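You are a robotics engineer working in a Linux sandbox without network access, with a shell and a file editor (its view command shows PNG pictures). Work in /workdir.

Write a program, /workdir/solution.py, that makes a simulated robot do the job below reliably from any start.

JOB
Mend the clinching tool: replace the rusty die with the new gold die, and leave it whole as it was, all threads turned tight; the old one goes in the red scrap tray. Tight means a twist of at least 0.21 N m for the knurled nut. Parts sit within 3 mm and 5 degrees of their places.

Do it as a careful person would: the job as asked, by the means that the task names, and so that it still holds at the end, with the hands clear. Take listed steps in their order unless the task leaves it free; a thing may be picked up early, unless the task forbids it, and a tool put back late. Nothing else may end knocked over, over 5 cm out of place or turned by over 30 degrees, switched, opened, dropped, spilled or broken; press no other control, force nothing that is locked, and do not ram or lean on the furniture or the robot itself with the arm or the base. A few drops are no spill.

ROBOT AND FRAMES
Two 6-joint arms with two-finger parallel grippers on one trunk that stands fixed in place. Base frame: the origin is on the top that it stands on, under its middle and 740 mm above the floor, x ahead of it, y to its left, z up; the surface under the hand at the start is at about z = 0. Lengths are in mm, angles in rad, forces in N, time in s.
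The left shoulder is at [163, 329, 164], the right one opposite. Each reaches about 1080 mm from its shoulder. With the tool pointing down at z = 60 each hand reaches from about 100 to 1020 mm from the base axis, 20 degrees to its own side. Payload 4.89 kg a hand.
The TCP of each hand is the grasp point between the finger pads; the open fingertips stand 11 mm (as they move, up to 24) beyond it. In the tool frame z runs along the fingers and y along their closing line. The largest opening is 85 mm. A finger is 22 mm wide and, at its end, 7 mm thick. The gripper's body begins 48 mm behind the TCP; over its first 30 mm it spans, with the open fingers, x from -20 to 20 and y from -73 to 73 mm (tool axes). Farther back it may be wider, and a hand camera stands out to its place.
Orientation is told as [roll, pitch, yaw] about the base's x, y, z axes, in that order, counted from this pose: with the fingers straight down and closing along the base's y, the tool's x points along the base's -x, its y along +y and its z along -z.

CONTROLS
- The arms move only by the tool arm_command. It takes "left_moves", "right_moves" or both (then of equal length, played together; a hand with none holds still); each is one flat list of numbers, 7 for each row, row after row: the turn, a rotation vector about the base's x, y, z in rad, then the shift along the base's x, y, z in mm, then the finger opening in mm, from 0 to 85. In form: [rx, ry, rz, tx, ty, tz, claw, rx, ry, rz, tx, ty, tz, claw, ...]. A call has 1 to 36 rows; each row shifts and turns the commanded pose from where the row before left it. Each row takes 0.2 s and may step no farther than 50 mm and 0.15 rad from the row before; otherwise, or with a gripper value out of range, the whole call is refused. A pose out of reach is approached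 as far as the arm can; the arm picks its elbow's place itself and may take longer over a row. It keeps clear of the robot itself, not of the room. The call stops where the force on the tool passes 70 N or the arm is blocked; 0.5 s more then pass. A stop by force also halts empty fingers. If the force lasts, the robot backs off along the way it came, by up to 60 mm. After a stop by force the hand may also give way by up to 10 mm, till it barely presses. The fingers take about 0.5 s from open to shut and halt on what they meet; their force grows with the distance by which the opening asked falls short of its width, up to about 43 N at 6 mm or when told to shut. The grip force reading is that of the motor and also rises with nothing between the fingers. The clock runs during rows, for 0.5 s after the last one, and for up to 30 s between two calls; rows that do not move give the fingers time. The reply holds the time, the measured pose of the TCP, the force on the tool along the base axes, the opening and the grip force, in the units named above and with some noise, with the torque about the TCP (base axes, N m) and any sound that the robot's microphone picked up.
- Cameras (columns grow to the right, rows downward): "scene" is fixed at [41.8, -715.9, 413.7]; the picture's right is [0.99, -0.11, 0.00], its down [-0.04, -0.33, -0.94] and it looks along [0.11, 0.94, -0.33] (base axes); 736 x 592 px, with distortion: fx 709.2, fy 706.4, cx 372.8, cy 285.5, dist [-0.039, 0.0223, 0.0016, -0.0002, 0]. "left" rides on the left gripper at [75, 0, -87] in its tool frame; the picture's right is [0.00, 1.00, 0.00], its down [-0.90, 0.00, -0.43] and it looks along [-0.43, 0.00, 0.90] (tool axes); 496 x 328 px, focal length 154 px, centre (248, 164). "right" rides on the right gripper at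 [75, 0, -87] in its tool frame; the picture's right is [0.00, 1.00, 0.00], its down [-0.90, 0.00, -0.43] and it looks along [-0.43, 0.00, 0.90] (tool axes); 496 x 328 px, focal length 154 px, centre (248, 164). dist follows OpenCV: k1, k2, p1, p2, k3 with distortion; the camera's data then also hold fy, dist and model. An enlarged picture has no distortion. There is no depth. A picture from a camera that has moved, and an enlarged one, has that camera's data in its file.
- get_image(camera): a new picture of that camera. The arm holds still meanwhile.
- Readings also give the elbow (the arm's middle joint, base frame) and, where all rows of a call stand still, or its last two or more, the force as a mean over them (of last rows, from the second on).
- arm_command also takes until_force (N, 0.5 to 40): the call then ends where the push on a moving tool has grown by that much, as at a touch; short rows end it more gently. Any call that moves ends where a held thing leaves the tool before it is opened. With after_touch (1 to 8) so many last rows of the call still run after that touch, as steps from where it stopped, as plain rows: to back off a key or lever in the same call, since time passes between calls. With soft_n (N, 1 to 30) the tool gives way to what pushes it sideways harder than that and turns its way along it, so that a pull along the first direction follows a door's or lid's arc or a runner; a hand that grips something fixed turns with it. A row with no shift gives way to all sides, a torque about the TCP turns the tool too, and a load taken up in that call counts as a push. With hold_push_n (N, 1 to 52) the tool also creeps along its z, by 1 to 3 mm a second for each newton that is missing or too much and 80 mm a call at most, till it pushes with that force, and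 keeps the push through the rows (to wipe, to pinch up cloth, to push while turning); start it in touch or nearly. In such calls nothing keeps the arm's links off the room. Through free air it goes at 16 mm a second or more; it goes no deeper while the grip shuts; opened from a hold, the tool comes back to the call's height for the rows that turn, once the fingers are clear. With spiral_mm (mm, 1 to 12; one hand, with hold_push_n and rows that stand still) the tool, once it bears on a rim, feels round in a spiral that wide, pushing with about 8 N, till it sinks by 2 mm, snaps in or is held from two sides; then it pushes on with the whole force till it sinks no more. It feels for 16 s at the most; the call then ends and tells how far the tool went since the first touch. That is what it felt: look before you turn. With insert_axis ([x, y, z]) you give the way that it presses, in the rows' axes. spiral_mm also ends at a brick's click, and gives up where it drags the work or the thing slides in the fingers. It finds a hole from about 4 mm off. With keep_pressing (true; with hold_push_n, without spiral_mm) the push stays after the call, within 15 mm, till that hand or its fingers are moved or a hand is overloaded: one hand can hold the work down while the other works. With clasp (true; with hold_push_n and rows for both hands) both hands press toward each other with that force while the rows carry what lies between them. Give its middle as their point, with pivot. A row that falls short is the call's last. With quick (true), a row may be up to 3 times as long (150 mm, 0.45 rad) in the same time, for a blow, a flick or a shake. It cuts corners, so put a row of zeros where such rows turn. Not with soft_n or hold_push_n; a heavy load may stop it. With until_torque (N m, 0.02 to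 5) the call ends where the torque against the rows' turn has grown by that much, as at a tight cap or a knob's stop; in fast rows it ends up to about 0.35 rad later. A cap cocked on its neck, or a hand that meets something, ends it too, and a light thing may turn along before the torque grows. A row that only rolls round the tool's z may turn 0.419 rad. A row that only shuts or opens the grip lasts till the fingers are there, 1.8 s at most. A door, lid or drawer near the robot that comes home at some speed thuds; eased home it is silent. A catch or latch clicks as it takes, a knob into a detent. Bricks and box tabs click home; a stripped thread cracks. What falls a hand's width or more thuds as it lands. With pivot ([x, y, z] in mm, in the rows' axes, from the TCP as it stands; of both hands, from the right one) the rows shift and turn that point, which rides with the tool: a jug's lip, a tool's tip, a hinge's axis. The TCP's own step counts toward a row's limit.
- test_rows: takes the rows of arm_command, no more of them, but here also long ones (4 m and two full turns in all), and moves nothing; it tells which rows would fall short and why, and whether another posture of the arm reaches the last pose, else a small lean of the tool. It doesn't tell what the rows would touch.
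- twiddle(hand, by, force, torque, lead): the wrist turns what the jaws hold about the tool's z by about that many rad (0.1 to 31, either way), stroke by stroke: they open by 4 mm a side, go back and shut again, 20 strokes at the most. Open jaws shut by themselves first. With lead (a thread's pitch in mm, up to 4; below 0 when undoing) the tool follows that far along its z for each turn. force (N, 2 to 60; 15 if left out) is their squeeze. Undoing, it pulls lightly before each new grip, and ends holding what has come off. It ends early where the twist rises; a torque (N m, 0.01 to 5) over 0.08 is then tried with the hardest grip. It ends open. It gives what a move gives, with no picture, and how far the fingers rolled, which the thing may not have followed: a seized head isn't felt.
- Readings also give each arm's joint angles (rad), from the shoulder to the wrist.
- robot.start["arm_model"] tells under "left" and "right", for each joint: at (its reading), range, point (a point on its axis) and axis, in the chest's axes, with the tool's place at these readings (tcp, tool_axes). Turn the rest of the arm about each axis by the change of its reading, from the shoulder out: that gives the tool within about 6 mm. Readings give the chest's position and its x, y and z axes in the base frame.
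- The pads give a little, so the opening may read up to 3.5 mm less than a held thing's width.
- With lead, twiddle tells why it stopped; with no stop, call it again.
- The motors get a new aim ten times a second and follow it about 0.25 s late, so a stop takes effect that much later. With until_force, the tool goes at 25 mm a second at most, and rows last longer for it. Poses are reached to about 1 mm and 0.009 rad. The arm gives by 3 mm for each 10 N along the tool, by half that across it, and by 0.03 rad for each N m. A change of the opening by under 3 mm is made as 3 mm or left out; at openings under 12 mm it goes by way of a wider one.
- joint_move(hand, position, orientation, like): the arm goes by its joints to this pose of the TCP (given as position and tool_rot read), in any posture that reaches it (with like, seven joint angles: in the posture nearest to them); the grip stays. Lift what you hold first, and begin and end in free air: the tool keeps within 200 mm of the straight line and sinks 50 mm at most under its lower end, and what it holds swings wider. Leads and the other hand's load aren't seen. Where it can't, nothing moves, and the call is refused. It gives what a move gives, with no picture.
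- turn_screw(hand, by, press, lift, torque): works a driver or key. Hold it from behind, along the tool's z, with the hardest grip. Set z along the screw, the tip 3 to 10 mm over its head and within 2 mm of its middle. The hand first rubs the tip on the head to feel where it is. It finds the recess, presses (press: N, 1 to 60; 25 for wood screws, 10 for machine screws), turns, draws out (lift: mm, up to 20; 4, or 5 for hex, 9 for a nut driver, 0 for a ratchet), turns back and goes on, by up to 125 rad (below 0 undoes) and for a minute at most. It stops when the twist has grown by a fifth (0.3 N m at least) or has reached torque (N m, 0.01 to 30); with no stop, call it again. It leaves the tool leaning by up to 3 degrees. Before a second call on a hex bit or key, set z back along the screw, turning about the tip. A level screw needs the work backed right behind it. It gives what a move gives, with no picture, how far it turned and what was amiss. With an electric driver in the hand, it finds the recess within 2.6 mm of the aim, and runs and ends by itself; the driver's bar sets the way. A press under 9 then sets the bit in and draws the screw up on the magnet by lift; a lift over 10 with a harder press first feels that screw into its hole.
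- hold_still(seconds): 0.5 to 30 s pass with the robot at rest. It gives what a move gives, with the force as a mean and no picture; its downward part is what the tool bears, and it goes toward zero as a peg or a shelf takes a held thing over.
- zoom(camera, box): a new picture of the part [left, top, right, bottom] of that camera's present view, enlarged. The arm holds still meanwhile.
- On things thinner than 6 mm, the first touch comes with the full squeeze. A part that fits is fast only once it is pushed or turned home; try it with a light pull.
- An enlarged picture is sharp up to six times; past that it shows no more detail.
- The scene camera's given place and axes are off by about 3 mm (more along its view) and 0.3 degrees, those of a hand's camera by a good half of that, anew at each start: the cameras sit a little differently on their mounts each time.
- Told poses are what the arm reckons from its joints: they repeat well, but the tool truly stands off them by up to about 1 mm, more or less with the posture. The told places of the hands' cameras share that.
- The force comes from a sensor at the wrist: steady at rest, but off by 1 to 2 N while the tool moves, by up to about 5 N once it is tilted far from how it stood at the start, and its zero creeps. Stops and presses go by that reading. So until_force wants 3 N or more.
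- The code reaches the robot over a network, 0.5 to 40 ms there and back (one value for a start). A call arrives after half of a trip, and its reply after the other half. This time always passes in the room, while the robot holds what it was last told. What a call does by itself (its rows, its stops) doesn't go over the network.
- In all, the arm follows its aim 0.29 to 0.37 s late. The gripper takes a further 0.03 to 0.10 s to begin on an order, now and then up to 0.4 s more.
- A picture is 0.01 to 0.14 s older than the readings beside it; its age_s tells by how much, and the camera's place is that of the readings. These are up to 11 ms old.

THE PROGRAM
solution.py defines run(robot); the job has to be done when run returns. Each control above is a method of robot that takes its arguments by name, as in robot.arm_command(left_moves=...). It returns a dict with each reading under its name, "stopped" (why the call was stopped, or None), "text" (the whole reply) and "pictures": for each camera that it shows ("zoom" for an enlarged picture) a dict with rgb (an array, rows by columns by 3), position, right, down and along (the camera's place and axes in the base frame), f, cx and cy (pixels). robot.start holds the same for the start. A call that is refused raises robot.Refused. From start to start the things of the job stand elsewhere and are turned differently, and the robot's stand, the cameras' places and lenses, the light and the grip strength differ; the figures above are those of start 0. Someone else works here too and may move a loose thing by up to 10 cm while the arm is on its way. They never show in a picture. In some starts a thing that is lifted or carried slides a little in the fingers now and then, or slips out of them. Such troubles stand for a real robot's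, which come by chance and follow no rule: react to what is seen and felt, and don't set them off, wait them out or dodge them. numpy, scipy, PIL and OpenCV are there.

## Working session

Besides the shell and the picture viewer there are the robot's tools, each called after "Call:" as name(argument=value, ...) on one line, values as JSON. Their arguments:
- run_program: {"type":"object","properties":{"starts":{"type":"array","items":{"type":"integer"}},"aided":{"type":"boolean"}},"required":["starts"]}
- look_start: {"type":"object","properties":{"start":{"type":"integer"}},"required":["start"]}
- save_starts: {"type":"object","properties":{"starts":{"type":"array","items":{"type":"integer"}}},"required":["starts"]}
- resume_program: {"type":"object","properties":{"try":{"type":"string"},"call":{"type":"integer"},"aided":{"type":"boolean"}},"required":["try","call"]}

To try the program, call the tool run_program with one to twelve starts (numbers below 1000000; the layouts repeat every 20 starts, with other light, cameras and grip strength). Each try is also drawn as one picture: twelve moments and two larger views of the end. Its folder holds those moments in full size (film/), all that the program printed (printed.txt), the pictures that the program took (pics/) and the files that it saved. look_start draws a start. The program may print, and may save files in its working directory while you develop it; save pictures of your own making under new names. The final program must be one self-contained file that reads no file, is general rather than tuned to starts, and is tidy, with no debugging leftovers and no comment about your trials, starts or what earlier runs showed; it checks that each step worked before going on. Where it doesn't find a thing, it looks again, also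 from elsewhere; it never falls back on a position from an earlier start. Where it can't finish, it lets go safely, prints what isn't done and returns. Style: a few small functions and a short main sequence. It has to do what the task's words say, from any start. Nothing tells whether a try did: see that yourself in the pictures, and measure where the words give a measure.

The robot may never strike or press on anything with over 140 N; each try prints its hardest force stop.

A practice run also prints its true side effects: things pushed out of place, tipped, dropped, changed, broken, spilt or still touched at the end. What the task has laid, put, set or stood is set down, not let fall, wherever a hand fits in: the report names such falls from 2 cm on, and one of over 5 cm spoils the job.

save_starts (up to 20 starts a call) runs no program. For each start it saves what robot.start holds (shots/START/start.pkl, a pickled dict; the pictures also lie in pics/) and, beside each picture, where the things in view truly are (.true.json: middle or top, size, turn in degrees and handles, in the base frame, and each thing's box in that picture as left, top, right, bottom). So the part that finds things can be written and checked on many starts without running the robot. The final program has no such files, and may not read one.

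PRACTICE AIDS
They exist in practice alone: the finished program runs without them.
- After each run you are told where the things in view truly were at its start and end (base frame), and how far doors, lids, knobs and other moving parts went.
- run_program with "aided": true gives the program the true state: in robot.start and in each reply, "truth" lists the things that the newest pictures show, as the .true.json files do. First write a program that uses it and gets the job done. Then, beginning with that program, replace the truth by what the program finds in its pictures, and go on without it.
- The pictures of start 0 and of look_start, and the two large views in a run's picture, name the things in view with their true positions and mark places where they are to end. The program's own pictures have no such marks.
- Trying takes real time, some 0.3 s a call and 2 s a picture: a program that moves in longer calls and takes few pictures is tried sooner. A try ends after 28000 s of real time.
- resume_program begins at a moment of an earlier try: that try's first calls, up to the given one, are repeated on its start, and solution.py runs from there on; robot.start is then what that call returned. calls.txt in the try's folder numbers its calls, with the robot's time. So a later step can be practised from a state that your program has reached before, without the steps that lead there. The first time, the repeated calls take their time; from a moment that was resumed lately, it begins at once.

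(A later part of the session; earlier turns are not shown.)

```bash
cd /workdir; wc -l dev/main.py; sed -n 1,360p dev/main.py
```

```text
998 dev/main.py
"""Replaces the rusty die of the clinching tool by the gold one.

The right hand takes the tool apart, puts the old die in the tray and builds the tool up again in the
leaflet's order. Its camera finds each thing by colour, then measures it by fitting its outline.
"""
import re

import cv2
import numpy as np
from numpy.linalg import inv, norm
from scipy.optimize import minimize
from scipy.spatial.transform import Rotation

X, Y, Z = np.eye(3)
TURN = 2 * np.pi
TIP = 23.5          # the fingertips stand so far beyond the TCP when they hold a part
PITCH = 1.25        # of the studs' thread
TIGHT = 0.36        # twist given to the nuts, N m
CLEAR = 12          # room kept between the travelling hand and all things
GOOD_FIT = 0.3
LEANS = (0, -0.3, 0.3, -0.5, -0.7, 0.7, -0.9, 0.9, -2.35, 2.35, np.pi)
VIEWS = [(200, 100, 350), (380, 100, 350), (300, -150, 350), (280, 350, 350)]
TONES = {"table": (0, 0), "blue": (-0.05, 0.42), "grey": (0.16, 0.1), "gold": (0.38, -0.8),
         "wood": (0.38, -0.23), "red": (0.85, 0.04), "rust": (0.63, -0.18)}
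CELL = 3.0
GRID = np.mgrid[-150:750:CELL, -600:800:CELL, 0:1][..., 0].transpose(1, 2, 0)


class Failed(Exception):
    """A step did not work."""


# ---------------------------------------------------------------- shapes

def frame(x=0.0, y=0.0, z=0.0, roll=0.0, pitch=0.0, yaw=0.0):
    pose = np.eye(4)
    pose[:3, :3] = Rotation.from_euler("xyz", [roll, pitch, yaw]).as_matrix()
    pose[:3, 3] = x, y, z
    return pose


def apply(pose, points):
    return np.asarray(points) @ pose[:3, :3].T + pose[:3, 3]


def heading(pose):
    return np.arctan2(pose[1, 0], pose[0, 0])


def tilt(pose):
    return np.arccos(np.clip(pose[2, 2], -1, 1))


def square(reach, step):
    """The points of a level grid around the origin."""
    return np.mgrid[-reach:reach + 0.1:step, -reach:reach + 0.1:step, 0:1][..., 0].transpose(1, 2, 0)


class Tube:
    """An upright cylinder with a bore and a chamfered top."""

    def __init__(self, radius, foot, top, bore=0.0, chamfer=0.0, x=0.0):
        self.radius, self.foot, self.top, self.bore, self.chamfer, self.axis = radius, foot, top, bore, chamfer, x * X

    def gap(self, points):
        r, z = norm((points - self.axis)[..., :2], axis=-1), points[..., 2]
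        rim = np.minimum(self.radius, self.radius - self.chamfer + self.top - np.minimum(z, self.top))
        return np.max([r - rim, (self.bore or -np.inf) - r, self.foot - z, z - self.top], 0)

    def lines(self, eye):
        rings = {(self.radius, self.foot), (self.radius, self.top - self.chamfer), (self.radius - self.chamfer, self.top)}
        rings |= {(self.bore, self.foot), (self.bore, self.top)} if self.bore else set()
        for r, z in rings:
            a = np.linspace(0, TURN, int(3 * r) + 9)
            yield self.axis + np.c_[r * np.cos(a), r * np.sin(a), np.full(len(a), z)]
        x, y, _ = eye - self.axis
        if np.hypot(x, y) > self.radius:
            for a in np.arctan2(y, x) + np.array([1, -1]) * np.arccos(self.radius / np.hypot(x, y)):
                side = self.axis + self.radius * np.array([np.cos(a), np.sin(a), 0])
                yield np.linspace(side + self.foot * Z, side + self.top * Z, int(self.top - self.foot) // 2 + 2)


class Box:
    def __init__(self, length, width, foot, top, x=0.0, y=0.0):
        self.half, self.top = np.array([length, width, top - foot]) / 2, top
        self.middle = np.array([x, y, (top + foot) / 2])

    def gap(self, points):
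        return (np.abs(points - self.middle) - self.half).max(-1)

    def lines(self, eye):
        for k in range(3):
            for signs in ([1, 1, 1], [1, 1, -1], [1, -1, 1], [1, -1, -1]):
                end = self.half * np.roll(signs, k)
                yield self.middle + np.linspace(end, end - 2 * end[k] * np.eye(3)[k], int(self.half[k] / 2) + 2)


class Thing:
    """Something on the bench. A part also has the height over its foot down to which the fingers may
    reach, and the tilts at which it can lie."""

    def __init__(self, name, colour, size, shape, low=0.0, rests=(0, np.pi / 2, np.pi)):
        self.name, self.colour, self.size, self.shape, self.low, self.rests = name, colour, size, shape, low, rests
        self.top = max(solid.top for solid in shape)
        self.middle = self.top / 2 * Z
        self.points = np.vstack([line for solid in shape for line in solid.lines(1e3 * Z)])
        self.radius = norm(self.points - self.middle, axis=1).max()
        self.waist = self.points[self.points[:, 1] > size[1] / 2 - 1, 2].mean()
        self.round = isinstance(shape[0], Tube)
        self.pose = self.place = None

    def gap(self, points):
        local = apply(inv(self.pose), points)
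        return np.min([solid.gap(local) for solid in self.shape], 0)

    def resting(self, x=0.0, y=0.0, pitch=0.0, yaw=0.0):
        """Its pose on the table, tilted and turned so, with its middle over a point."""
        pose = frame(pitch=pitch, yaw=yaw)
        pose[:3, 3] = np.r_[(x, y) - apply(pose, self.middle)[:2], -apply(pose, self.points)[:, 2].min()]
        return pose


class Place:
    """A pose for a part, on a carrier or on the table."""

    def __init__(self, pose, carrier=None):
        self.local, self.carrier = pose, carrier

    @property
    def pose(self):
        return self.local if self.carrier is None else self.carrier.pose @ self.local


# ---------------------------------------------------------------- pictures

def project(pic, points):
    """Pixel columns and rows of points."""
    ray = np.asarray(points) - pic["position"]
    depth = np.maximum(ray @ pic["along"], 1.0)
    return np.stack([pic["cx"] + pic["f"] * (ray @ pic["right"]) / depth,
                     pic["cy"] + pic["f"] * (ray @ pic["down"]) / depth], -1)


def sample(image, pixels):
    return cv2.remap(np.asarray(image, np.float32), (pixels - 0.5).astype(np.float32), None, cv2.INTER_LINEAR)


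def tones(pic):
    """Log of red over green, of blue over green and of green, for each pixel."""
    red, green, blue = np.log(cv2.GaussianBlur(pic["rgb"], (0, 0), 0.7) + 4.0).transpose(2, 0, 1)
    return np.dstack([red - green, blue - green, green])


def silhouette(pic, thing, pose, margin=0):
    mask = np.zeros(pic["rgb"].shape[:2], np.uint8)
    for solid in thing.shape:
        corners = project(pic, apply(pose, np.vstack(list(solid.lines(1e3 * Z)))))
        cv2.fillConvexPoly(mask, cv2.convexHull(corners.astype(np.int32)), 1)
    return cv2.dilate(mask, np.ones((2 * margin + 1,) * 2)) > 0


def standing_out(pic, mask, part, pose):
    """How much more of a mask lies within a part's silhouette than around it, from -1 to 1."""
    inside = silhouette(pic, part, pose)
    around = silhouette(pic, part, pose, 14) & ~silhouette(pic, part, pose, 5)
    return mask[inside].sum() / (inside.sum() + 1) - mask[around].sum() / (around.sum() + 1)


def match_box(chart, length, width, yaws, open_end=False):
    """Pose and rating of the rectangle that best fits a chart of votes from -1 to 1."""
    x, y, _ = square(CELL * (np.hypot(length, width) // (2 * CELL) + 6), CELL).transpose(2, 0, 1)
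    found = []
    for yaw in yaws:
        u, v = x * np.cos(yaw) + y * np.sin(yaw), y * np.cos(yaw) - x * np.sin(yaw)
        gap = np.maximum(np.abs(u) - length / 2, np.abs(v) - width / 2)
        inside, around = gap < 0, (gap >= 0) & (gap < 12) & ((u < length / 2) | (not open_end))
        rating = cv2.filter2D(chart, -1, (inside / inside.sum() - around / around.sum()) / 2)
        found.append((frame(*GRID.reshape(-1, 3)[rating.argmax()], yaw=yaw), rating.max()))
    return best_of(found)


def best_of(rated):
    return max(rated, key=lambda pair: pair[1])


def outline(shape, eye):
    """Points on the edges of a shape that show from the eye, and the edges' directions."""
    lines = [line for solid in shape for line in solid.lines(eye)]
    points = np.vstack([(line[1:] + line[:-1]) / 2 for line in lines])
    ways = np.vstack([np.diff(line, axis=0) for line in lines])
    path = points + np.geomspace(0.4, 120, 24)[:, None, None] * (eye - points) / norm(eye - points, axis=1)[:, None]
    shown = np.min([solid.gap(path).min(0) for solid in shape], 0) > -0.1
    return points[shown], ways[shown]


def slopes(pic, sigma):
    """The slopes of the blurred picture along its rows and its columns."""
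    if sigma not in pic:
        image = cv2.GaussianBlur(np.log(pic["rgb"].astype(np.float32) + 20), (0, 0), sigma)
        pic[sigma] = [cv2.Sobel(image, -1, *order, scale=sigma / 8) for order in ((1, 0), (0, 1))]
    return pic[sigma]


def edge_match(pic, shape, pose, blur, every=1):
    """A function that rates poses near the given one by how well the outline lies on the picture's edges."""
    points, ways = (rows[::every] for rows in outline(shape, apply(inv(pose), pic["position"])))
    along = project(pic, apply(pose, points + 0.1 * ways)) - project(pic, apply(pose, points))
    along = (along / (norm(along, axis=1, keepdims=True) + 1e-9)).astype(np.float32)
    du, dv = slopes(pic, max(1.0, round(blur * pic["f"] / norm(pose[:3, 3] - pic["position"]), 1)))

    def rate(poses):
        pixels = project(pic, points @ poses[:, :3, :3].transpose(0, 2, 1) + poses[:, None, :3, 3])
        u, v = sample(du, pixels), sample(dv, pixels)
        across = norm(u * along[:, 1:] - v * along[:, :1], axis=-1)
        lengthwise = norm(u * along[:, :1] + v * along[:, 1:], axis=-1)
        return (np.maximum(across - lengthwise, 0) / (across + 0.06)).mean(1)
    return rate


def fit(pics, shape, pose, shifts, turns=(), pivot=(0, 0, 0)):
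    """The best pose within plus or minus each of the shifts and turns, and its rating from 0 to 1."""
    size = norm(outline(shape, 1e3 * Z)[0] - pivot, axis=1).mean()
    spans = np.array([norm(shift) for shift in shifts] + [norm(turn) * size for turn in turns])
    pivot = apply(pose, pivot)

    def poses(steps):
        share = np.clip(steps / spans, -1, 1)
        spin = Rotation.from_rotvec(share[:, len(shifts):] @ np.reshape(turns, (-1, 3))).as_matrix()
        out = np.tile(pose, (len(steps), 1, 1))
        out[:, :3, :3] = spin @ pose[:3, :3]
        out[:, :3, 3] = spin @ (pose[:3, 3] - pivot) + pivot + share[:, :len(shifts)] @ np.array(shifts)
        return out

    def rate(steps):
        return np.mean([match(poses(steps)) for match in matches], 0)

    random = np.random.default_rng(0)
    steps = random.uniform(-1, 1, (2000, len(spans))) * spans
    best = np.zeros((1, len(spans)))
    for blur, spread in ((1.0, 1.4), (0.8, 0.9), (0.5, 0.6), (0.35, 0.35), (0.2, 0.2), (0.15, 0)):
        matches = [edge_match(pic, shape, poses(best[:1])[0], blur) for pic in pics]
        steps = np.vstack([best, steps])
        best = steps[np.argsort(-rate(steps))[:20]]
        steps = np.repeat(best, 25, 0) + random.normal(0, spread, (500, len(spans)))
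    found = minimize(lambda step: -rate(step[None])[0], best[0], method="Nelder-Mead", options=dict(
        xatol=0.01, initial_simplex=best[0] + 0.3 * np.eye(len(spans) + 1, len(spans))))
    return poses(found.x[None])[0], -found.fun


def likely_poses(pics, part, spot, things, tilts):
    """The poses that best suit the pictures among all those in which a part can lie near a spot."""
    ground = spot + square(140, 2)
    levels = np.arange(1, 100, 2)[:, None, None, None] * Z
    solid = np.any([thing.gap(ground + levels) < 0 for thing in things if thing.gap(spot) < 200] + [levels[..., 2] * ground[..., 2] < 0], 0)
    height = (solid * (levels[..., 2] + 1)).max(0)
    shifts, found = square(45, 3).reshape(-1, 3), []
    for pitch in tilts:
        turns = 1 if part.round and abs(np.sin(pitch)) < 0.01 else int(1.4 * part.radius)
        for yaw in np.arange(turns) * TURN / turns:
            pose = part.resting(*spot[:2], pitch, yaw)
            core = apply(pose, (part.points[::3] - part.middle) * (1 - 2.5 / part.radius) + part.middle)
            cells = np.round((core[:, :2] + shifts[:, None, :2] - ground[0, 0, :2]) / 2).astype(int).clip(0, 140)
            poses = np.tile(pose, (len(shifts), 1, 1))
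            poses[:, :3, 3] += shifts + (height[cells[..., 0], cells[..., 1]] - core[:, 2]).max(1, initial=0)[:, None] * Z
            ratings = sum(edge_match(pic, part.shape, pose, 1.2, 2)(poses) for pic in pics)
            found.append((poses[ratings.argmax()], ratings.max()))
    return [pose for pose, _ in sorted(found, key=lambda pair: -pair[1])[:6]]


# ---------------------------------------------------------------- the hand

class Hand:
    """One arm with its camera. Its goals are x, y, z, roll, pitch and a yaw that counts whole turns."""

    SLACK = np.repeat([0.5, 0.004], 3)

    def __init__(self, robot, side):
        self.robot, self.side, self.claw = robot, side, 85.0
        self.read(robot.start, None)
        self.base = np.array(robot.start["arm_model"][side]["point"][0], float)
        pic, back = robot.start["pictures"][side], inv(self.pose)
        self.camera = dict(pic, position=apply(back, pic["position"]),
                           **{axis: back[:3, :3] @ pic[axis] for axis in ("right", "down", "along")})
        self.camera_error = np.zeros(3)

    def read(self, reply, aim):
        position, turn, joints, force, torque, width = (np.array(reply[f"{self.side}_{key}"], float) for key in (
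            "position", "tool_rot", "joint angles", "wrist_force", "torque", "width"))
        turn[2] += TURN * np.round((joints[0] - joints[6] - turn[2]) / TURN)
        self.at, self.force, self.twist, self.width = np.r_[position, turn], force, torque[2], float(width)
        self.pose, self.middle_yaw = frame(*self.at), joints[0]
        if aim is None:
            self.aim = self.at
        else:
            self.aim = self.at + np.clip(0.7 * (aim - self.at), -self.SLACK, self.SLACK)

    def rows(self, goals, step, turn):
        rows = []
        for start, goal in zip([self.aim, *goals], goals):
            count = int(max(norm((goal - start)[:3]) / step, norm((goal - start)[3:]) / turn)) + 1
            path = np.linspace(start, goal, count + 1)
            spins = Rotation.from_euler("xyz", path[:, 3:])
            rows += np.c_[(spins[1:] * spins[:-1].inv()).as_rotvec(), np.diff(path[:, :3], axis=0),
                          np.full(count, self.claw)].tolist()
        return rows

    def move(self, *goals, claw=None, step=40, turn=0.14, **options):
        """Passes through the goals. Tells whether it did so without being stopped."""
        self.claw = self.claw if claw is None else claw
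        goals = goals or [self.aim]
        rows = self.rows(goals, step, turn)
        for first in range(0, len(rows), 36):
            reply = self.robot.arm_command(**{f"{self.side}_moves": sum(rows[first:first + 36], [])}, **options)
            if reply["stopped"]:
                break
        self.read(reply, None if reply["stopped"] else goals[-1])
        return not reply["stopped"]

    def reaches(self, goal):
        """Tells whether the arm can come down on a goal."""
        rows = self.rows([raised(goal, 40), raised(goal, -8)], 400, 1.0)
        text = self.robot.test_rows(**{f"{self.side}_moves": sum(rows, [])})["text"]
        return all(int(row) < len(rows) - 1 for row in re.findall(r"\d+", text.split("(")[0]))

    def picture(self, point=None, radius=None):
        """The camera's whole view, or the part of it around a point."""
        half = middle = whole = np.array(self.camera["rgb"].shape[1::-1]) / 2
        if point is not None:
            local = apply(inv(self.pose), point) - self.camera_error
            depth = (local - self.camera["position"]) @ self.camera["along"]
            half = whole * np.clip(self.camera["f"] * radius / depth / whole[1], 0.17, 1)
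            middle = np.clip(project(self.camera, local), half, 2 * whole - half)
        pic = self.robot.zoom(camera=self.side, box=np.r_[middle - half, middle + half].tolist())["pictures"]["zoom"]
        pic = dict(pic, **{axis: np.array(pic[axis], float) for axis in ("right", "down", "along")})
        return dict(pic, position=pic["position"] + self.pose[:3, :3] @ self.camera_error)

    def balls(self, goal, opening):
        """Middles and radii of balls that fill the fingers, the gripper, its camera and the wrist."""
        finger = [(x, y, -TIP, 0) for x in (-11, 0, 11) for y in (0, 7)]
        finger += [(0, 8, 0, 11), (0, 18, 28, 15), (0, 50 - opening / 2, 60, 23)]
        balls = np.array([(x, side * (y + opening / 2), z, r) for x, y, z, r in finger for side in (-1, 1)]
                         + [(0, 0, 110, 48), (-78, 0, 92, 26), (0, 0, 180, 50), (0, 0, 242, 60)])
        pose = frame(*goal)
        middles = apply(pose, balls[:, :3])
        x, y, _ = middles[-1] - self.base
        swing = np.arctan2(y, x) - np.arcsin(133 / max(np.hypot(x, y), 133))
        left = np.array([-np.sin(swing), np.cos(swing), 0])
        inward = np.cross(pose[:3, 2], left)
        joint = middles[-1] + 100 * inward / norm(inward)
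        return np.c_[np.vstack([middles, joint, joint - 127 * left]), np.r_[balls[:, 3], 60, 60]]


def raised(goal, by):
    return goal + [0, 0, by, 0, 0, 0]


def at_height(goal, z):
    return raised(goal, z - goal[2])
```

```bash
cd /workdir; sed -n 360,720p dev/main.py
```

```text
def grip_on(part, lean):
    """The pose of a part in a hand that leans by so much from the part's axis."""
    aside = np.clip(11 * np.sin(lean), -4, 4) * (1 if abs(lean) < np.pi / 2 else -1.5)
    rise = (11 - abs(aside)) * abs(np.sin(lean))
    low = part.low if abs(lean) < 0.6 else max(2, part.top - 24)
    tips = low + rise if abs(lean) < np.pi / 2 else part.top - 1.5 - rise
    return inv(frame(z=tips, pitch=lean) @ frame(x=-aside, z=TIP))


def grips(part):
    """The ways to hold a part; the last ones, from the side, serve only to shift it as it lies."""
    yield from (grip_on(part, lean) for lean in LEANS)
    for lean in (-part.rests[1], part.rests[1]) if part.round else ():
        yield inv(frame(z=part.waist, pitch=lean) @ frame(z=TIP - 8))


def goal_for(pose, grip, near=1.0):
    """The hand's goal that gives a gripped part this pose, with its yaw near the given one."""
    hand = pose @ inv(grip)
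    roll, pitch, yaw = Rotation.from_matrix(hand[:3, :3]).as_euler("xyz")
    return np.r_[hand[:3, 3], roll, pitch, yaw + TURN * np.round((near - yaw) / TURN)]


def swing_aside(hand):
    """Takes the left arm out of the way of the right one."""
    x, y, _ = hand.at[:3] - hand.base
    start = np.arctan2(y, x)
    arc = [np.r_[hand.base[:2] + 560 * np.array([np.cos(a), np.sin(a)]), 400, 0, 0, a - start]
           for a in np.linspace(start, np.radians(150), 7)[1:]]
    if not hand.move(at_height(hand.aim, 400), *arc):
        raise Failed("the left arm could not move aside")


# ---------------------------------------------------------------- the work

class Bench:
    """The things on the bench, and what the right hand does with them."""

    def __init__(self, robot):
        die = [Tube(10, 0, 8), Tube(14, 8, 26, 4.5, 1), Tube(4.7, 8, 23.3)]
        nut = [Tube(8, 0, 5.8, 4.4), Tube(13.8, 5.8, 17, 4.4, 0.9)]
        punch = [Tube(3, 0, 6), Tube(6, 6, 43.5), Tube(14, 43.5, 55.5, 0, 1)]
        posts = [solid for x in (-60, 60) for solid in (Box(30, 34, 22, 44, x), Tube(4, 44, 72, x=x))]
        walls = [Box(140, 4, 0, 35, y=y) for y in (-53, 53)] + [Box(4, 110, 0, 35, x) for x in (-68, 68)]
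        self.base = Thing("tool", "grey", (220, 100), [Box(220, 100, 0, 12), Box(170, 68, 12, 22), *posts])
        self.leaflet = Thing("leaflet", "grey", (40, 420), [Box(70, 450, 0, 297, 35)])
        self.block = Thing("parts block", "wood", (200, 70), [Box(200, 70, 0, 26)])
        self.tray = Thing("scrap tray", "red", (140, 110), [Box(140, 110, 0, 4), *walls])
        self.punch = Thing("punch", "grey", (28, 28), punch, 43.5, (0, 1.36, np.pi))
        self.sleeve = Thing("sleeve", "red", (30, 30), [Tube(15, 0, 30, 9.6)], 8, (0, np.pi / 2))
        self.nuts = [Thing(f"{which} nut", "grey", (28, 28), nut, 2.5) for which in ("first", "second")]
        self.bridge = Thing("bridge", "blue", (150, 36), [Box(150, 36, 0, 12), Tube(9, 12, 17, 7.1, 0.7)], 2)
        self.old_die = Thing("rusty die", "rust", (28, 28), die, 10.5)
        self.new_die = Thing("gold die", "gold", (28, 28), die, 10.5)
        self.homes = {part: Place(frame(x=x, z=z), self.base) for part, x, z in (
            (self.old_die, 0, 14), (self.bridge, 0, 44), (self.nuts[0], -60, 56), (self.nuts[1], 60, 56),
            (self.sleeve, 0, 56), (self.punch, 0, 42.5))}
        self.thread_starts = {nut: Place(self.homes[nut].local @ frame(z=8), self.base) for nut in self.nuts}
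        self.seat = self.homes[self.old_die]
        self.hole = Place(frame(x=-75, z=5), self.block)
        self.scrap = Place(frame(z=4), self.tray)
        self.things = [self.base, self.leaflet, self.block, self.tray, self.new_die, *self.homes]
        self.hand = Hand(robot, "right")
        self.held = self.grip = self.table_tone = None
        self.table = np.zeros(GRID.shape[:2], bool)

    def others(self, part=None):
        return [thing for thing in self.things if thing not in (part, self.held) and thing.pose is not None]

    def settle(self, carrier, pose):
        """Notes the pose of a thing, and with it those of the parts on it."""
        carrier.pose = pose
        for part in self.things:
            if part.place and part.place.carrier is carrier:
                part.pose = part.place.pose

    # moving

    def room(self, points, skip=None):
        return np.min([thing.gap(points) for thing in self.others(skip)] + [1e3 + points[..., 2]], 0)

    def gaps(self, balls, skip=None):
        return np.minimum(balls[..., 2], self.room(balls[..., :3], skip)) - balls[..., 3]

    def lowest(self, goals):
        """For each goal, the least height at which the hand and its load stay clear of all things."""
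        goals = [at_height(goal, 420) for goal in goals]
        balls = np.array([self.hand.balls(goal, self.held.size[1] if self.held else self.hand.claw) for goal in goals])
        if self.held:
            load = np.vstack([self.held.points[::4], self.held.points[::4] * [1, 0, 1]])
            load = np.array([apply(frame(*goal) @ self.grip, load) for goal in goals])
            balls = np.hstack([balls, np.pad(load, ((0, 0), (0, 0), (0, 1)))])
        heights = np.full(len(goals), 420.0)
        for _ in range(40):
            room = np.maximum(self.gaps(balls).min(1) - CLEAR, 0)
            heights -= room
            balls[..., 2] -= room[:, None]
        return heights

    def travel(self, goal, claw=None, floor=0):
        """Goes to a goal, or as low over it as is clear. A load stays close above what it passes."""
        self.hand.claw = self.hand.claw if claw is None else claw
        for _ in range(3):
            start = self.hand.aim
            count = int(max(norm((goal - start)[:2]) / 18, norm((goal - start)[3:]) / 0.13)) + 2
            path = np.linspace(start, goal, count)
            heights = np.maximum(self.lowest(path), floor)
            end = at_height(goal, max(goal[2], heights[-1]))
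            if not self.held:
                heights = np.maximum(heights + 30, path[:, 2])
            heights[[0, -1]] = np.maximum(heights[[0, -1]], [start[2], end[2]])
            apart = np.abs(np.arange(count) - np.arange(count)[:, None])
            path[:, 2] = (heights - 20 * np.maximum(apart - 1, 0)).max(1)
            arrived = self.hand.move(*path, end, end, step=30)
            self.check_grip()
            if arrived:
                return
        raise Failed("the hand is blocked")

    def rise(self, **options):
        return self.hand.move(at_height(self.hand.aim, max(self.hand.aim[2], *self.lowest([self.hand.aim]))),
                              step=10, **options)

    def stances(self, part, pose, grip):
        """The turns of a part about its own axis at which the hand can hold it at a pose, roomiest first."""
        rated = []
        for spin in np.arange(0, TURN, np.pi / 6 if part.round else np.pi):
            if tilt(pose @ frame(yaw=spin) @ inv(grip)) < 1.15:
                goal = goal_for(pose @ frame(yaw=spin), grip)
                balls = self.hand.balls(goal, part.size[1] + 12)
                gaps, wanted = self.gaps(balls, part), np.minimum(balls[:, 3] + 3, 20)
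                cramp = (np.maximum(wanted - gaps, 0) ** 2).sum() + 10 * abs(goal[5] - np.pi / 2) + 200 * abs(goal[3])
                if (gaps > 1 - wanted / 2).all():
                    rated.append((cramp, spin, goal))
        return (frame(yaw=spin) for _, spin, goal in sorted(rated) if self.hand.reaches(goal))

    def stance(self, part, pose, grip):
        return next(self.stances(part, pose, grip), None)

    # looking

    def colours(self, pic):
        """The name of the colour of each pixel."""
        tone = tones(pic)
        if self.table_tone is None:
            self.table_tone = np.median(tone[:len(tone) // 2], (0, 1))
        tone -= self.table_tone
        nearest = norm(tone[:, :, None, :2] - np.array(list(TONES.values())), axis=-1).argmin(-1)
        dark = tone[..., 2] < -1
        patches = cv2.connectedComponents(dark.astype(np.uint8))[1]
        fingers = dark & np.isin(patches, patches[-1])
        return np.select([fingers, dark], ["finger", "grey"], np.array(list(TONES))[nearest])

    def overlook(self, view):
        self.travel(np.r_[view, 0, 0, 0], None if self.held else 85)
        pic = self.hand.picture()
        self.table |= sample(self.colours(pic) == "table", project(pic, GRID)) > 0.5
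        return pic

    def views(self, thing):
        """Wide pictures for finding a thing again: from over its last place, then from farther up."""
        x, y = thing.pose[:2, 3]
        for view in [(x + 40, y, 240), *VIEWS]:
            if self.hand.reaches(np.r_[view, 0, 0, 0]):
                yield self.overlook(view)

    def spot(self, thing, pics):
        """Finds one of the large things in wide pictures. Tells whether it did."""
        found = []
        for pic in pics:
            names = self.colours(pic)
            own = np.isin(names, ["grey", "blue", "red"] if thing is self.base else [thing.colour])
            votes = np.where(own, 1, np.where(names == "finger", 0, -1))
            if thing is self.leaflet:
                pose, rating = match_box(sample(votes, project(pic, GRID)), *thing.size, np.arange(-0.8, 0.8, 0.03), True)
                pose = pose @ frame(x=-20, pitch=np.arctan2(135, 265))
            else:
                pose, rating = match_box(sample(votes, project(pic, GRID + 18 * Z)), *thing.size, np.arange(0, np.pi, 0.05))
            found.append((pose, rating, pic))
        pose, rating, pic = best_of(found)
        log("spot", thing, pose, rating)  #D
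        if rating > 0.5:
            if thing in (self.block, self.tray):
                pose, _ = best_of([fit([pic], thing.shape, pose @ frame(yaw=yaw), [20 * X, 20 * Y], [0.07 * Z])
                                   for yaw in (0, np.pi / 2)])
                log("spot fit", thing, pose, _, pic)  #D
            if thing is self.block:
                pose = self.hole_end_first(pose, pic)
            self.settle(thing, pose)
        return rating > 0.5

    def hole_end_first(self, pose, pic):
        """Turns the block's pose so that its hole is at the end that looks least like plain wood."""
        ends = [pose, pose @ frame(yaw=np.pi)]
        if self.block.pose is not None:
            return min(ends, key=lambda end: norm(end[:3, 0] - self.block.pose[:3, 0]))
        patch = square(8, 1) + [-75, 0, 26]
        return min(ends, key=lambda end: sample(tones(pic)[..., 2], project(pic, apply(end, patch))).min())

    def unexplained(self, part, pic):
        """The pixels that show neither the table, nor the fingers, nor another known thing than this part."""
        names = self.colours(pic)
        known = np.isin(names, ["table", "finger"])
        for thing in self.others(part):
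            plain = thing in (self.base, self.block, self.tray) and thing.colour != part.colour
            known |= silhouette(pic, thing, thing.pose, 2) & ~((names == part.colour) & plain)
        return ~known

    def blobs(self, part, pic):
        """Places on the table where something of a part's size lies that is no known thing, likeliest first."""
        names, strange = self.colours(pic), self.unexplained(part, pic)
        pixels = project(pic, GRID + 12 * Z)
        own, bare = (sample(names == name, pixels) for name in (part.colour, "table"))
        count, patches = cv2.connectedComponents((sample(strange, pixels) > 0.5).astype(np.uint8))
        found = []
        for k in np.flatnonzero(np.bincount(patches.ravel()) * CELL ** 2 > 200)[1:]:
            patch = patches == k
            rim = (cv2.dilate(patch.astype(np.uint8), np.ones((7, 7))) > 0) & ~patch
            if patch.sum() * CELL ** 2 < 5 * np.prod(part.size) and own[patch].mean() > 0.2 and bare[rim].mean() > 0.4:
                found.append((GRID[patch].mean(0), own[patch].sum() * bare[rim].mean() ** 2))
        note("blobs", part.name, [(p[:2].round(), round(float(r))) for p, r in found])  #D
        return [place for place, _ in sorted(found, key=lambda pair: -pair[1])]

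    def survey(self):
        """Finds the things from above."""
        pics = [self.overlook(VIEWS[0])]
        for view in VIEWS[1:]:
            pics.append(self.overlook(view))
            if all(thing.pose is not None or self.spot(thing, pics) for thing in self.things[:4]):
                self.note_tool(self.base.pose)
                for place in (place for pic in pics for place in self.blobs(self.new_die, pic)):
                    self.new_die.pose = frame(*place)
                    self.new_die.place = Place(self.new_die.pose)
                    return
        raise Failed("the " + next(thing.name for thing in self.things if thing.pose is None) + " was not found")

    def note_tool(self, pose):
        for part, home in self.homes.items():
            part.place = home
        self.settle(self.base, pose)

    def measure_tool(self):
        """Measures the tool from two opposite sides, which also shows how far off the camera sits."""
        whole = [Box(150, 36, 44, 56), Tube(15, 56, 86), Tube(14, 86, 98, 0, 1)]
        whole += [Tube(13.8, 61.8, 73, 4.4, 0.9, x) for x in (-60, 60)]
        seen = []
        for yaw in (0, np.pi):
            self.travel(np.r_[self.base.pose[:2, 3], 145, 0, 0, yaw])
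            pic = self.hand.picture(apply(self.base.pose, 60 * Z), 66)
            pose, rating = fit([pic], whole, self.base.pose, [14 * X, 14 * Y], [0.1 * Z])
            pose, rating = fit([pic], whole, pose, [5 * X, 3 * Y, 8 * Z], [0.03 * Z])
            log("tool", self.base, pose, rating, pic, whole)  #D
            if rating < GOOD_FIT:
                raise Failed("the tool was not recognised")
            seen.append((pose, self.hand.pose))
        middle = np.mean([pose[:3, 3] for pose, _ in seen], 0) * [1, 1, 0]
        self.hand.camera_error = np.mean([(middle - pose[:3, 3]) @ hand[:3, :3] for pose, hand in seen], 0)
        self.note_tool(frame(*middle, yaw=np.angle(sum(np.exp(1j * heading(pose)) for pose, _ in seen))))
        note("camera", self.hand.camera_error)  #D

    def measure(self, part, pose, reach, rise=0):
        """Measures a part below the hand, within so far of a pose across and in height."""
        pic = self.hand.picture(apply(pose, part.middle), part.radius + reach)
        turns = [] if part.round and abs(pose[2, 2]) > 0.99 else [0.012 * reach * Z]
        found, rating = fit([pic], part.shape, pose, [reach * X, reach * Y] + [rise * Z] * (rise > 0), turns, part.middle)
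        log("measure", part, found, rating, pic, ref=pose)  #D
        if rating < GOOD_FIT:
            part.place = None
            raise Failed(f"the {part.name} is not where it should be")
        part.pose = found

    def measure_grip(self):
        """Looks how the part lies in the fingers now."""
        part, pose, (x, y, z) = self.held, self.hand.pose @ self.grip, self.hand.pose[:3, :3].T
        pic = self.hand.picture(apply(pose, part.middle), part.radius + 8)
        kept, kept_rating = fit([pic], part.shape, pose, [0.8 * x, 0.8 * y])
        slid, rating = fit([pic], part.shape, pose, [7 * x, y, 7 * z], [0.3 * y], apply(inv(self.grip), (6 - TIP) * Z))
        log("kept", part, kept, kept_rating, pic, ref=pose, hand=self.hand.pose)  #D
        log("slid", part, slid, rating, ref=pose, hand=self.hand.pose)  #D
        self.grip = inv(self.hand.pose) @ (slid if rating > kept_rating + 0.04 else kept)

    def confirm(self, carrier):
        """Measures the block by its hole, or the tray, below the hand; finds it anew where it has moved."""
        shape = [Tube(7.25, 25.9, 26, x=-75)] if carrier is self.block else carrier.shape
        pic = self.hand.picture(*((apply(carrier.pose, [-75, 0, 26]), 28) if carrier is self.block else ()))
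        pose, rating = fit([pic], shape, carrier.pose, [12 * X, 12 * Y])
        log("confirm", carrier, pose, rating, pic, shape, ref=carrier.pose)  #D
        if rating < (0.5 if carrier is self.block else 0.2):
            any(self.spot(carrier, [pic]) for pic in self.views(carrier))
            raise Failed(f"the {carrier.name} is not where it was")
        self.settle(carrier, pose)

    def suspects(self, part):
        """Places at which to look closely for a lost part, likeliest first."""
        last = apply(part.pose, part.middle) * [1, 1, 0]
        for pic in self.views(part):
            for carrier in (self.block, self.tray):
                if carrier.gap(last) < 20:
                    self.spot(carrier, [pic])
            yield from self.blobs(part, pic)[:2]
            yield last
        spots = [apply(self.base.pose, [x, y, 0]) for x in (0, -80, 80) for y in (-35, 35)]
        spots += [apply(thing.pose, x * X) for thing, x in ((self.tray, -35), (self.tray, 35), (self.block, -70), (self.block, 0))]
        yield from sorted(spots, key=lambda spot: norm(spot - last))

    def find(self, part):
        """Finds a part that is not where it was, however it lies."""
        tried = []
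        for spot in self.suspects(part):
            if all(norm(spot - other) > 25 for other in tried):
                tried.append(spot)
                if self.examine(part, spot):
                    return
        raise Failed(f"the {part.name} was not found")

    def look_round(self, spot, radius):
        """Close pictures of a spot from two sides."""
        pics, yaws = [], []
        for lean in LEANS[:4]:
            for yaw in np.pi / 2 + np.array([0, -3, 1.5, -1.5, 0.8, -2.3, 2.3, -0.8]):
                goal = goal_for(frame(*spot[:2], 80, yaw=yaw), grip_on(self.sleeve, lean))
                if len(pics) < 2 and all(np.cos(yaw - other) < 0.1 for other in yaws):
                    self.hand.claw = 85
                    goal[2] = max(goal[2], *self.lowest([goal]))
                    if goal[2] < 190 and self.hand.reaches(goal):
                        self.travel(goal)
                        pics.append(self.hand.picture(spot + 20 * Z, radius))
                        yaws.append(yaw)
        return pics

    def examine(self, part, spot):
        """Looks for a part in any pose near a spot. Tells whether it is there."""
        pics = self.look_round(spot, part.radius + 50)
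        masks = [self.unexplained(part, pic) for pic in pics]
        places = [place for place in self.sockets(part) if norm((place.pose[:3, 3] - spot)[:2]) < 60]
        askew = np.arange(0.4, 3, 0.4) if part.round else np.add.outer([0, np.pi], [0.1, 0.25, 0.4]).ravel()
        found = []
        dump(self, part, spot, pics)  #D
        for tilts, rise in ((part.rests, 2), (askew, 7)) if pics else ():
            starts = [place.pose @ frame(z=z) for place in places for z in ((0,) if rise == 2 else (7, 20))]
            for start in starts + likely_poses(pics, part, spot, self.others(part), tilts):
                turns = 0.3 * start[:3, :2 if part.round else 3].T
                pose, rating = fit(pics, part.shape, start, [4 * X, 4 * Y, rise * Z], turns, part.middle)
                rating += 0.25 * np.mean([standing_out(pic, mask, part, pose) for pic, mask in zip(pics, masks)])
                found.append((pose, rating))
            pose, rating = best_of(found)
            log("examine", part, pose, rating, pics[-1])  #D
            if rating > (0.52 if rise == 2 else 0.42):
                self.note_pose(part, pose, places)
                return True
        return False

    def sockets(self, part):
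        """The places into which a part fits."""
        places = [self.thread_starts.get(part), self.homes.get(part, self.seat), self.hole if part is self.punch else None]
        return [place for place in places if place]

    def note_pose(self, part, pose, places):
        """Takes a measured pose as one of the places, as level rest on the table, or as it is."""
        for place in places:
```

```bash
cd /workdir; sed -n 720,1100p dev/main.py
```

```text
        for place in places:
            if norm((pose - place.pose)[:3, 3]) < 2.5 and tilt(pose) < 0.08:
                part.pose, part.place = place.pose, place
                return
        if part.round:
            pose = frame(*pose[:3, 3], pitch=tilt(pose), yaw=np.arctan2(pose[1, 2], pose[0, 2]))
        for pitch in part.rests:
            rest = part.resting(*apply(pose, part.middle)[:2], pitch, heading(pose @ frame(pitch=-tilt(pose))))
            if abs(tilt(pose) - pitch) < 0.1 and abs(apply(rest, part.middle) - apply(pose, part.middle))[2] < 2.5:
                pose = rest
        in_tray = (np.abs(apply(inv(self.tray.pose) @ pose, part.middle)) < [66, 51, 30]).all()
        part.pose = pose
        part.place = self.scrap if in_tray and part is self.old_die else Place(pose)

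    # handling

    def free_place(self, part, grip, pitch=0.0):
        """The nearest place to the tool on the bare table with room for a part and the fingers."""
        room = cv2.distanceTransform(self.table.astype(np.uint8), cv2.DIST_L2, 3) * CELL + 15
        room = np.minimum(room, self.room(GRID + 5 * Z, part))
        span = np.ones((1, int((part.size[0] - part.size[1]) / CELL) + 1))
        spots = GRID[(cv2.erode(room, span) > 62) & (norm(GRID, axis=-1) > 190)]
        for x, y, _ in spots[np.argsort(norm(spots - self.base.pose[:3, 3], axis=1))][::60][:30]:
            place = Place(part.resting(x, y, pitch, np.pi / 2))
            if self.stance(part, place.pose, grip) is not None:
                return place
        return None

    def next_place(self, part, grip, place):
        """Where a part held so can go: to its place or, held too askew for that, to a rest on the way."""
        if tilt(grip) > 1:
            return self.free_place(part, grip, part.rests[1] if tilt(grip) < 2.7 else np.pi)
        if tilt(grip) > 0.6 and place is not self.scrap:
            place = self.hole if part is self.punch else None
        if place is None:
            return self.free_place(part, grip)
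        return place if self.stance(part, place.pose, grip) is not None else None

    def drag_clear(self, part):
        """Presses on a part that the fingers cannot get round, and draws it a little way into the open."""
        top = np.r_[apply(part.pose, part.waist * Z)[:2], apply(part.pose, part.points)[:, 2].max()]
        yaws = np.arange(-2, 4.2, 0.4)
        ways = np.c_[np.cos(yaws), np.sin(yaws), 0 * yaws]
        ahead = top * [1, 1, 0] + 30 * ways
        k = np.argmax(np.minimum(self.room(ahead + 5 * Z, part), 60) - 0.2 * norm(ahead - VIEWS[0] * (X + Y), axis=1))
        for yaw in sorted(yaws[k] + np.array([-np.pi, 0, np.pi]), key=lambda yaw: abs(yaw - 1))[:2]:
            goal = np.r_[top - 3 * ways[k] + TIP * Z, 0, 0, yaw]
            if self.hand.reaches(goal):
                self.travel(goal, 0)
                if not self.hand.move(raised(goal, -12), step=3, until_force=4):
                    self.hand.move(self.hand.aim + np.r_[26 * ways[k], 0, 0, 0], step=2, hold_push_n=8)
                self.hand.move(raised(self.hand.at, 30), step=10)
                return

    def pick(self, part, place):
        """Grips a part so that the hand can take it on towards a place, and lifts it clear."""
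        for grip in grips(part):
            spin = self.stance(part, part.pose, grip)
            if spin is not None and self.next_place(part, grip, place):
                break
        else:
            if part.place.carrier is None:
                self.drag_clear(part)
            part.place = None
            raise Failed(f"the {part.name} or its place is out of reach")
        self.travel(goal_for(part.pose @ spin, grip), part.size[1] + 14)
        note("pick", part.name, "lean", tilt(grip), "at", self.hand.aim)  #D
        self.measure(part, part.pose, 2 if part.place.carrier is self.base else 10)
        goal = goal_for(part.pose @ spin, grip, self.hand.aim[5])
        self.hand.move(at_height(goal, self.hand.aim[2]))
        self.hand.move(goal, step=5, until_force=8)
        if self.hand.at[2] < goal[2] + 3:
            self.hand.move(claw=0)
        state("gripped", self.hand, goal)  #D
        self.held, self.grip, part.place = part, grip, None
        self.grip[[0, 2], 3] += apply(inv(self.hand.pose), goal[:3])[[0, 2]]
        if abs(self.hand.width - part.size[1]) > 3:
            self.release()
            raise Failed(f"the fingers did not get the {part.name}")
        for _ in range(2):
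            lifted = self.rise(until_force=25)
            state("lifted", self.hand)  #D
            self.check_grip()
            if lifted:
                return
        self.release()
        if part in self.nuts and norm((part.pose - self.homes[part].pose)[:2, 3]) < 3:
            part.place = self.homes[part]
        raise Failed(f"the {part.name} is stuck")

    def check_grip(self):
        part = self.held
        if part and abs(self.hand.width - part.size[1]) > 4:
            if self.hand.width > 5:
                self.hand.move(at_height(self.hand.aim, TIP), step=5, until_force=4)
            self.release()
            raise Failed(f"the {part.name} slipped")

    def release(self):
        part, self.held = self.held, None
        part.pose = self.hand.pose @ self.grip
        self.hand.move(claw=part.size[1] + 12)
        self.rise()

    def lower(self, goal, feel):
        """Lowers the held part till it bears, feeling for the way in if asked. Tells whether it is down."""
        self.hand.move(at_height(goal, self.hand.aim[2] - CLEAR / 2))
        self.hand.move(raised(goal, -5), step=4, until_force=5)
        state("lowered", self.hand, goal)  #D
        self.check_grip()
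        if feel and self.hand.at[2] > goal[2] + 1.5:
            self.hand.move(hold_push_n=10, spiral_mm=3, insert_axis=[0, 0, -1])
            self.hand.aim = self.hand.at
            state("felt", self.hand, goal)  #D
            self.check_grip()
        return self.hand.at[2] < goal[2] + 2.5

    def put(self, place):
        """Sets the held part down in a place, lets go and sees that it stands there."""
        part, loose = self.held, place.carrier in (self.block, self.tray)
        spin = self.stance(part, place.pose, self.grip)
        if spin is None:
            raise Failed(f"the place for the {part.name} is out of reach")
        goal = goal_for(place.pose @ spin, self.grip)
        self.travel(goal, floor=(goal[2] - place.pose[2, 3] + place.carrier.top + CLEAR) if loose else 0)
        if loose:
            self.confirm(place.carrier)
        self.measure_grip()
        goal = goal_for(place.pose @ spin, self.grip, self.hand.aim[5])
        if not self.lower(goal, feel=place.carrier in (self.base, self.block)):
            self.table &= norm(GRID - place.pose[:3, 3], axis=-1) > 20
            self.rise(until_force=25)
            self.check_grip()
            raise Failed(f"the {part.name} did not go into its place")
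        self.release()
        self.measure(part, place.pose, 2 if place.carrier is self.base else 8)
        part.place = place

    def bring(self, part, place=None):
        """Takes a part to a place, or to a free one on the table, and tries anew where a step fails."""
        trouble = f"the {part.name} could not be turned up"
        for _ in range(14):
            try:
                if not self.held and part.place is None:
                    self.find(part)
                if place and part.place is place:
                    return
                if part in self.nuts and part.place is self.homes[part]:
                    self.unscrew(part)
                if not self.held:
                    self.pick(part, place)
                target = self.next_place(part, self.grip, place)
                if target is None:
                    raise Failed(f"there is no place in reach for the {part.name}")
                self.put(target)
                if target is place or place is None and tilt(target.pose) < 0.1:
                    return
                if tilt(target.pose) > 0.1:
                    part.place = None
            except Failed as failure:
                trouble = str(failure)
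                note("TROUBLE", trouble)  #D
        raise Failed(trouble)

    # threads

    def over_nut(self, nut):
        """Brings the open fingers round a nut on its stud."""
        goal = raised(goal_for(self.homes[nut].pose, grip_on(nut, 0)), 3)
        goal[5] = np.pi / 2
        self.travel(goal, 42)
        if not self.hand.move(goal, step=5, until_force=8):
            self.rise()
            raise Failed(f"the fingers did not get round the {nut.name}")
        return goal

    def stroke(self, goal, by, **options):
        """Grips a nut anew and turns it by so much, following its thread. Tells whether it got through."""
        start = np.r_[goal[:5], self.hand.middle_yaw - by / 2]
        self.hand.move(claw=38)
        self.hand.move(start, turn=0.41)
        if norm(self.hand.at[:3] - start[:3]) > 0.8 or abs(self.hand.at[5] - start[5]) > 0.1:
            self.hand.move(start, turn=0.41)
        self.hand.move(claw=0)
        if abs(self.hand.width - 28) > 3:
            self.leave_nut()
            raise Failed("the nut is not between the fingers")
        return self.hand.move(start + [0, 0, PITCH * by / TURN - 0.5 * (by < 0), 0, 0, by], turn=0.41, **options)

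    def leave_nut(self):
        self.hand.move(claw=42)
        self.hand.move(raised(self.hand.aim, 32), step=10)

    def unscrew(self, nut):
        """Undoes a nut till it follows a light pull, and leaves it on its stud."""
        goal = self.over_nut(nut)
        for k in range(12):
            self.stroke(goal, 5.6)
            state("undone", self.hand)  #D
            turned = self.hand.aim
            if self.hand.move(raised(turned, 5), step=1, until_force=7):
                self.hand.move(turned, step=2, until_force=5)
                self.leave_nut()
                nut.place = self.thread_starts[nut]
                nut.pose = nut.place.pose
                return
        self.leave_nut()
        raise Failed(f"the {nut.name} does not come off")

    def tighten(self, nut):
        """Runs a nut down its stud, turns it on in small steps till it is tight, and sees that it is seated."""
        goal = self.over_nut(nut)
        for _ in range(12):
            if self.stroke(goal, -5.6, until_torque=0.12):
                state("done up", self.hand)  #D
                continue
            state("seated", self.hand)  #D
            self.stroke(goal, -0.05)
            twists = []
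            while len(twists) < 25 and sum(twists[-2:]) < 2 * TIGHT:
                self.hand.move(self.hand.aim - [0, 0, 0, 0, 0, 0.04])
                twists.append(self.hand.twist)
            note("twists", twists)  #D
            if sum(twists[-2:]) >= 2 * TIGHT:
                self.leave_nut()
                self.measure(nut, self.homes[nut].pose, 0.5, 9)
                nut.place = self.homes[nut]
                if nut.pose[2, 3] > nut.place.pose[2, 3] + 2:
                    raise Failed(f"the {nut.name} binds before it is seated")
                return
        self.leave_nut()
        raise Failed(f"the {nut.name} does not get tight")

    def fasten(self, nut):
        for tries_left in (2, 1, 0):
            self.bring(nut, self.thread_starts[nut])
            try:
                return self.tighten(nut)
            except Failed:
                if not tries_left:
                    raise

    def withdraw(self):
        """Sets down what the hand still holds and takes the hand clear."""
        if self.held:
            self.hand.move(at_height(self.hand.aim, TIP), step=5, until_force=4)
            self.release()
        self.hand.move(claw=max(self.hand.claw, 42))
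        self.hand.move(at_height(self.hand.aim, max(self.hand.aim[2], 260)))


def run(robot):
    bench = Bench(robot)
    first, second = bench.nuts
    steps = [("move the left arm aside", swing_aside, Hand(robot, "left")),
             ("find the things", bench.survey),
             ("measure the tool", bench.measure_tool),
             ("take out the punch", bench.bring, bench.punch, bench.hole),
             ("take off the sleeve", bench.bring, bench.sleeve),
             ("take off the first nut", bench.bring, first),
             ("take off the second nut", bench.bring, second),
             ("take off the bridge", bench.bring, bench.bridge),
             ("scrap the rusty die", bench.bring, bench.old_die, bench.scrap),
             ("seat the gold die", bench.bring, bench.new_die, bench.seat),
             ("put on the bridge", bench.bring, bench.bridge, bench.homes[bench.bridge]),
             ("tighten the first nut", bench.fasten, first),
             ("tighten the second nut", bench.fasten, second),
             ("put on the sleeve", bench.bring, bench.sleeve, bench.homes[bench.sleeve]),
             ("put in the punch", bench.bring, bench.punch, bench.homes[bench.punch])]
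    try:
        while steps:
            _, step, *arguments = steps[0]
            note("=====", _)  #D
            step(*arguments)
            steps.pop(0)
        print("The tool is mended.")
    except (Failed, robot.Refused) as trouble:
        print(f"Stopped: {trouble}. Not done: " + ", ".join(step[0] for step in steps))
    bench.withdraw()
```

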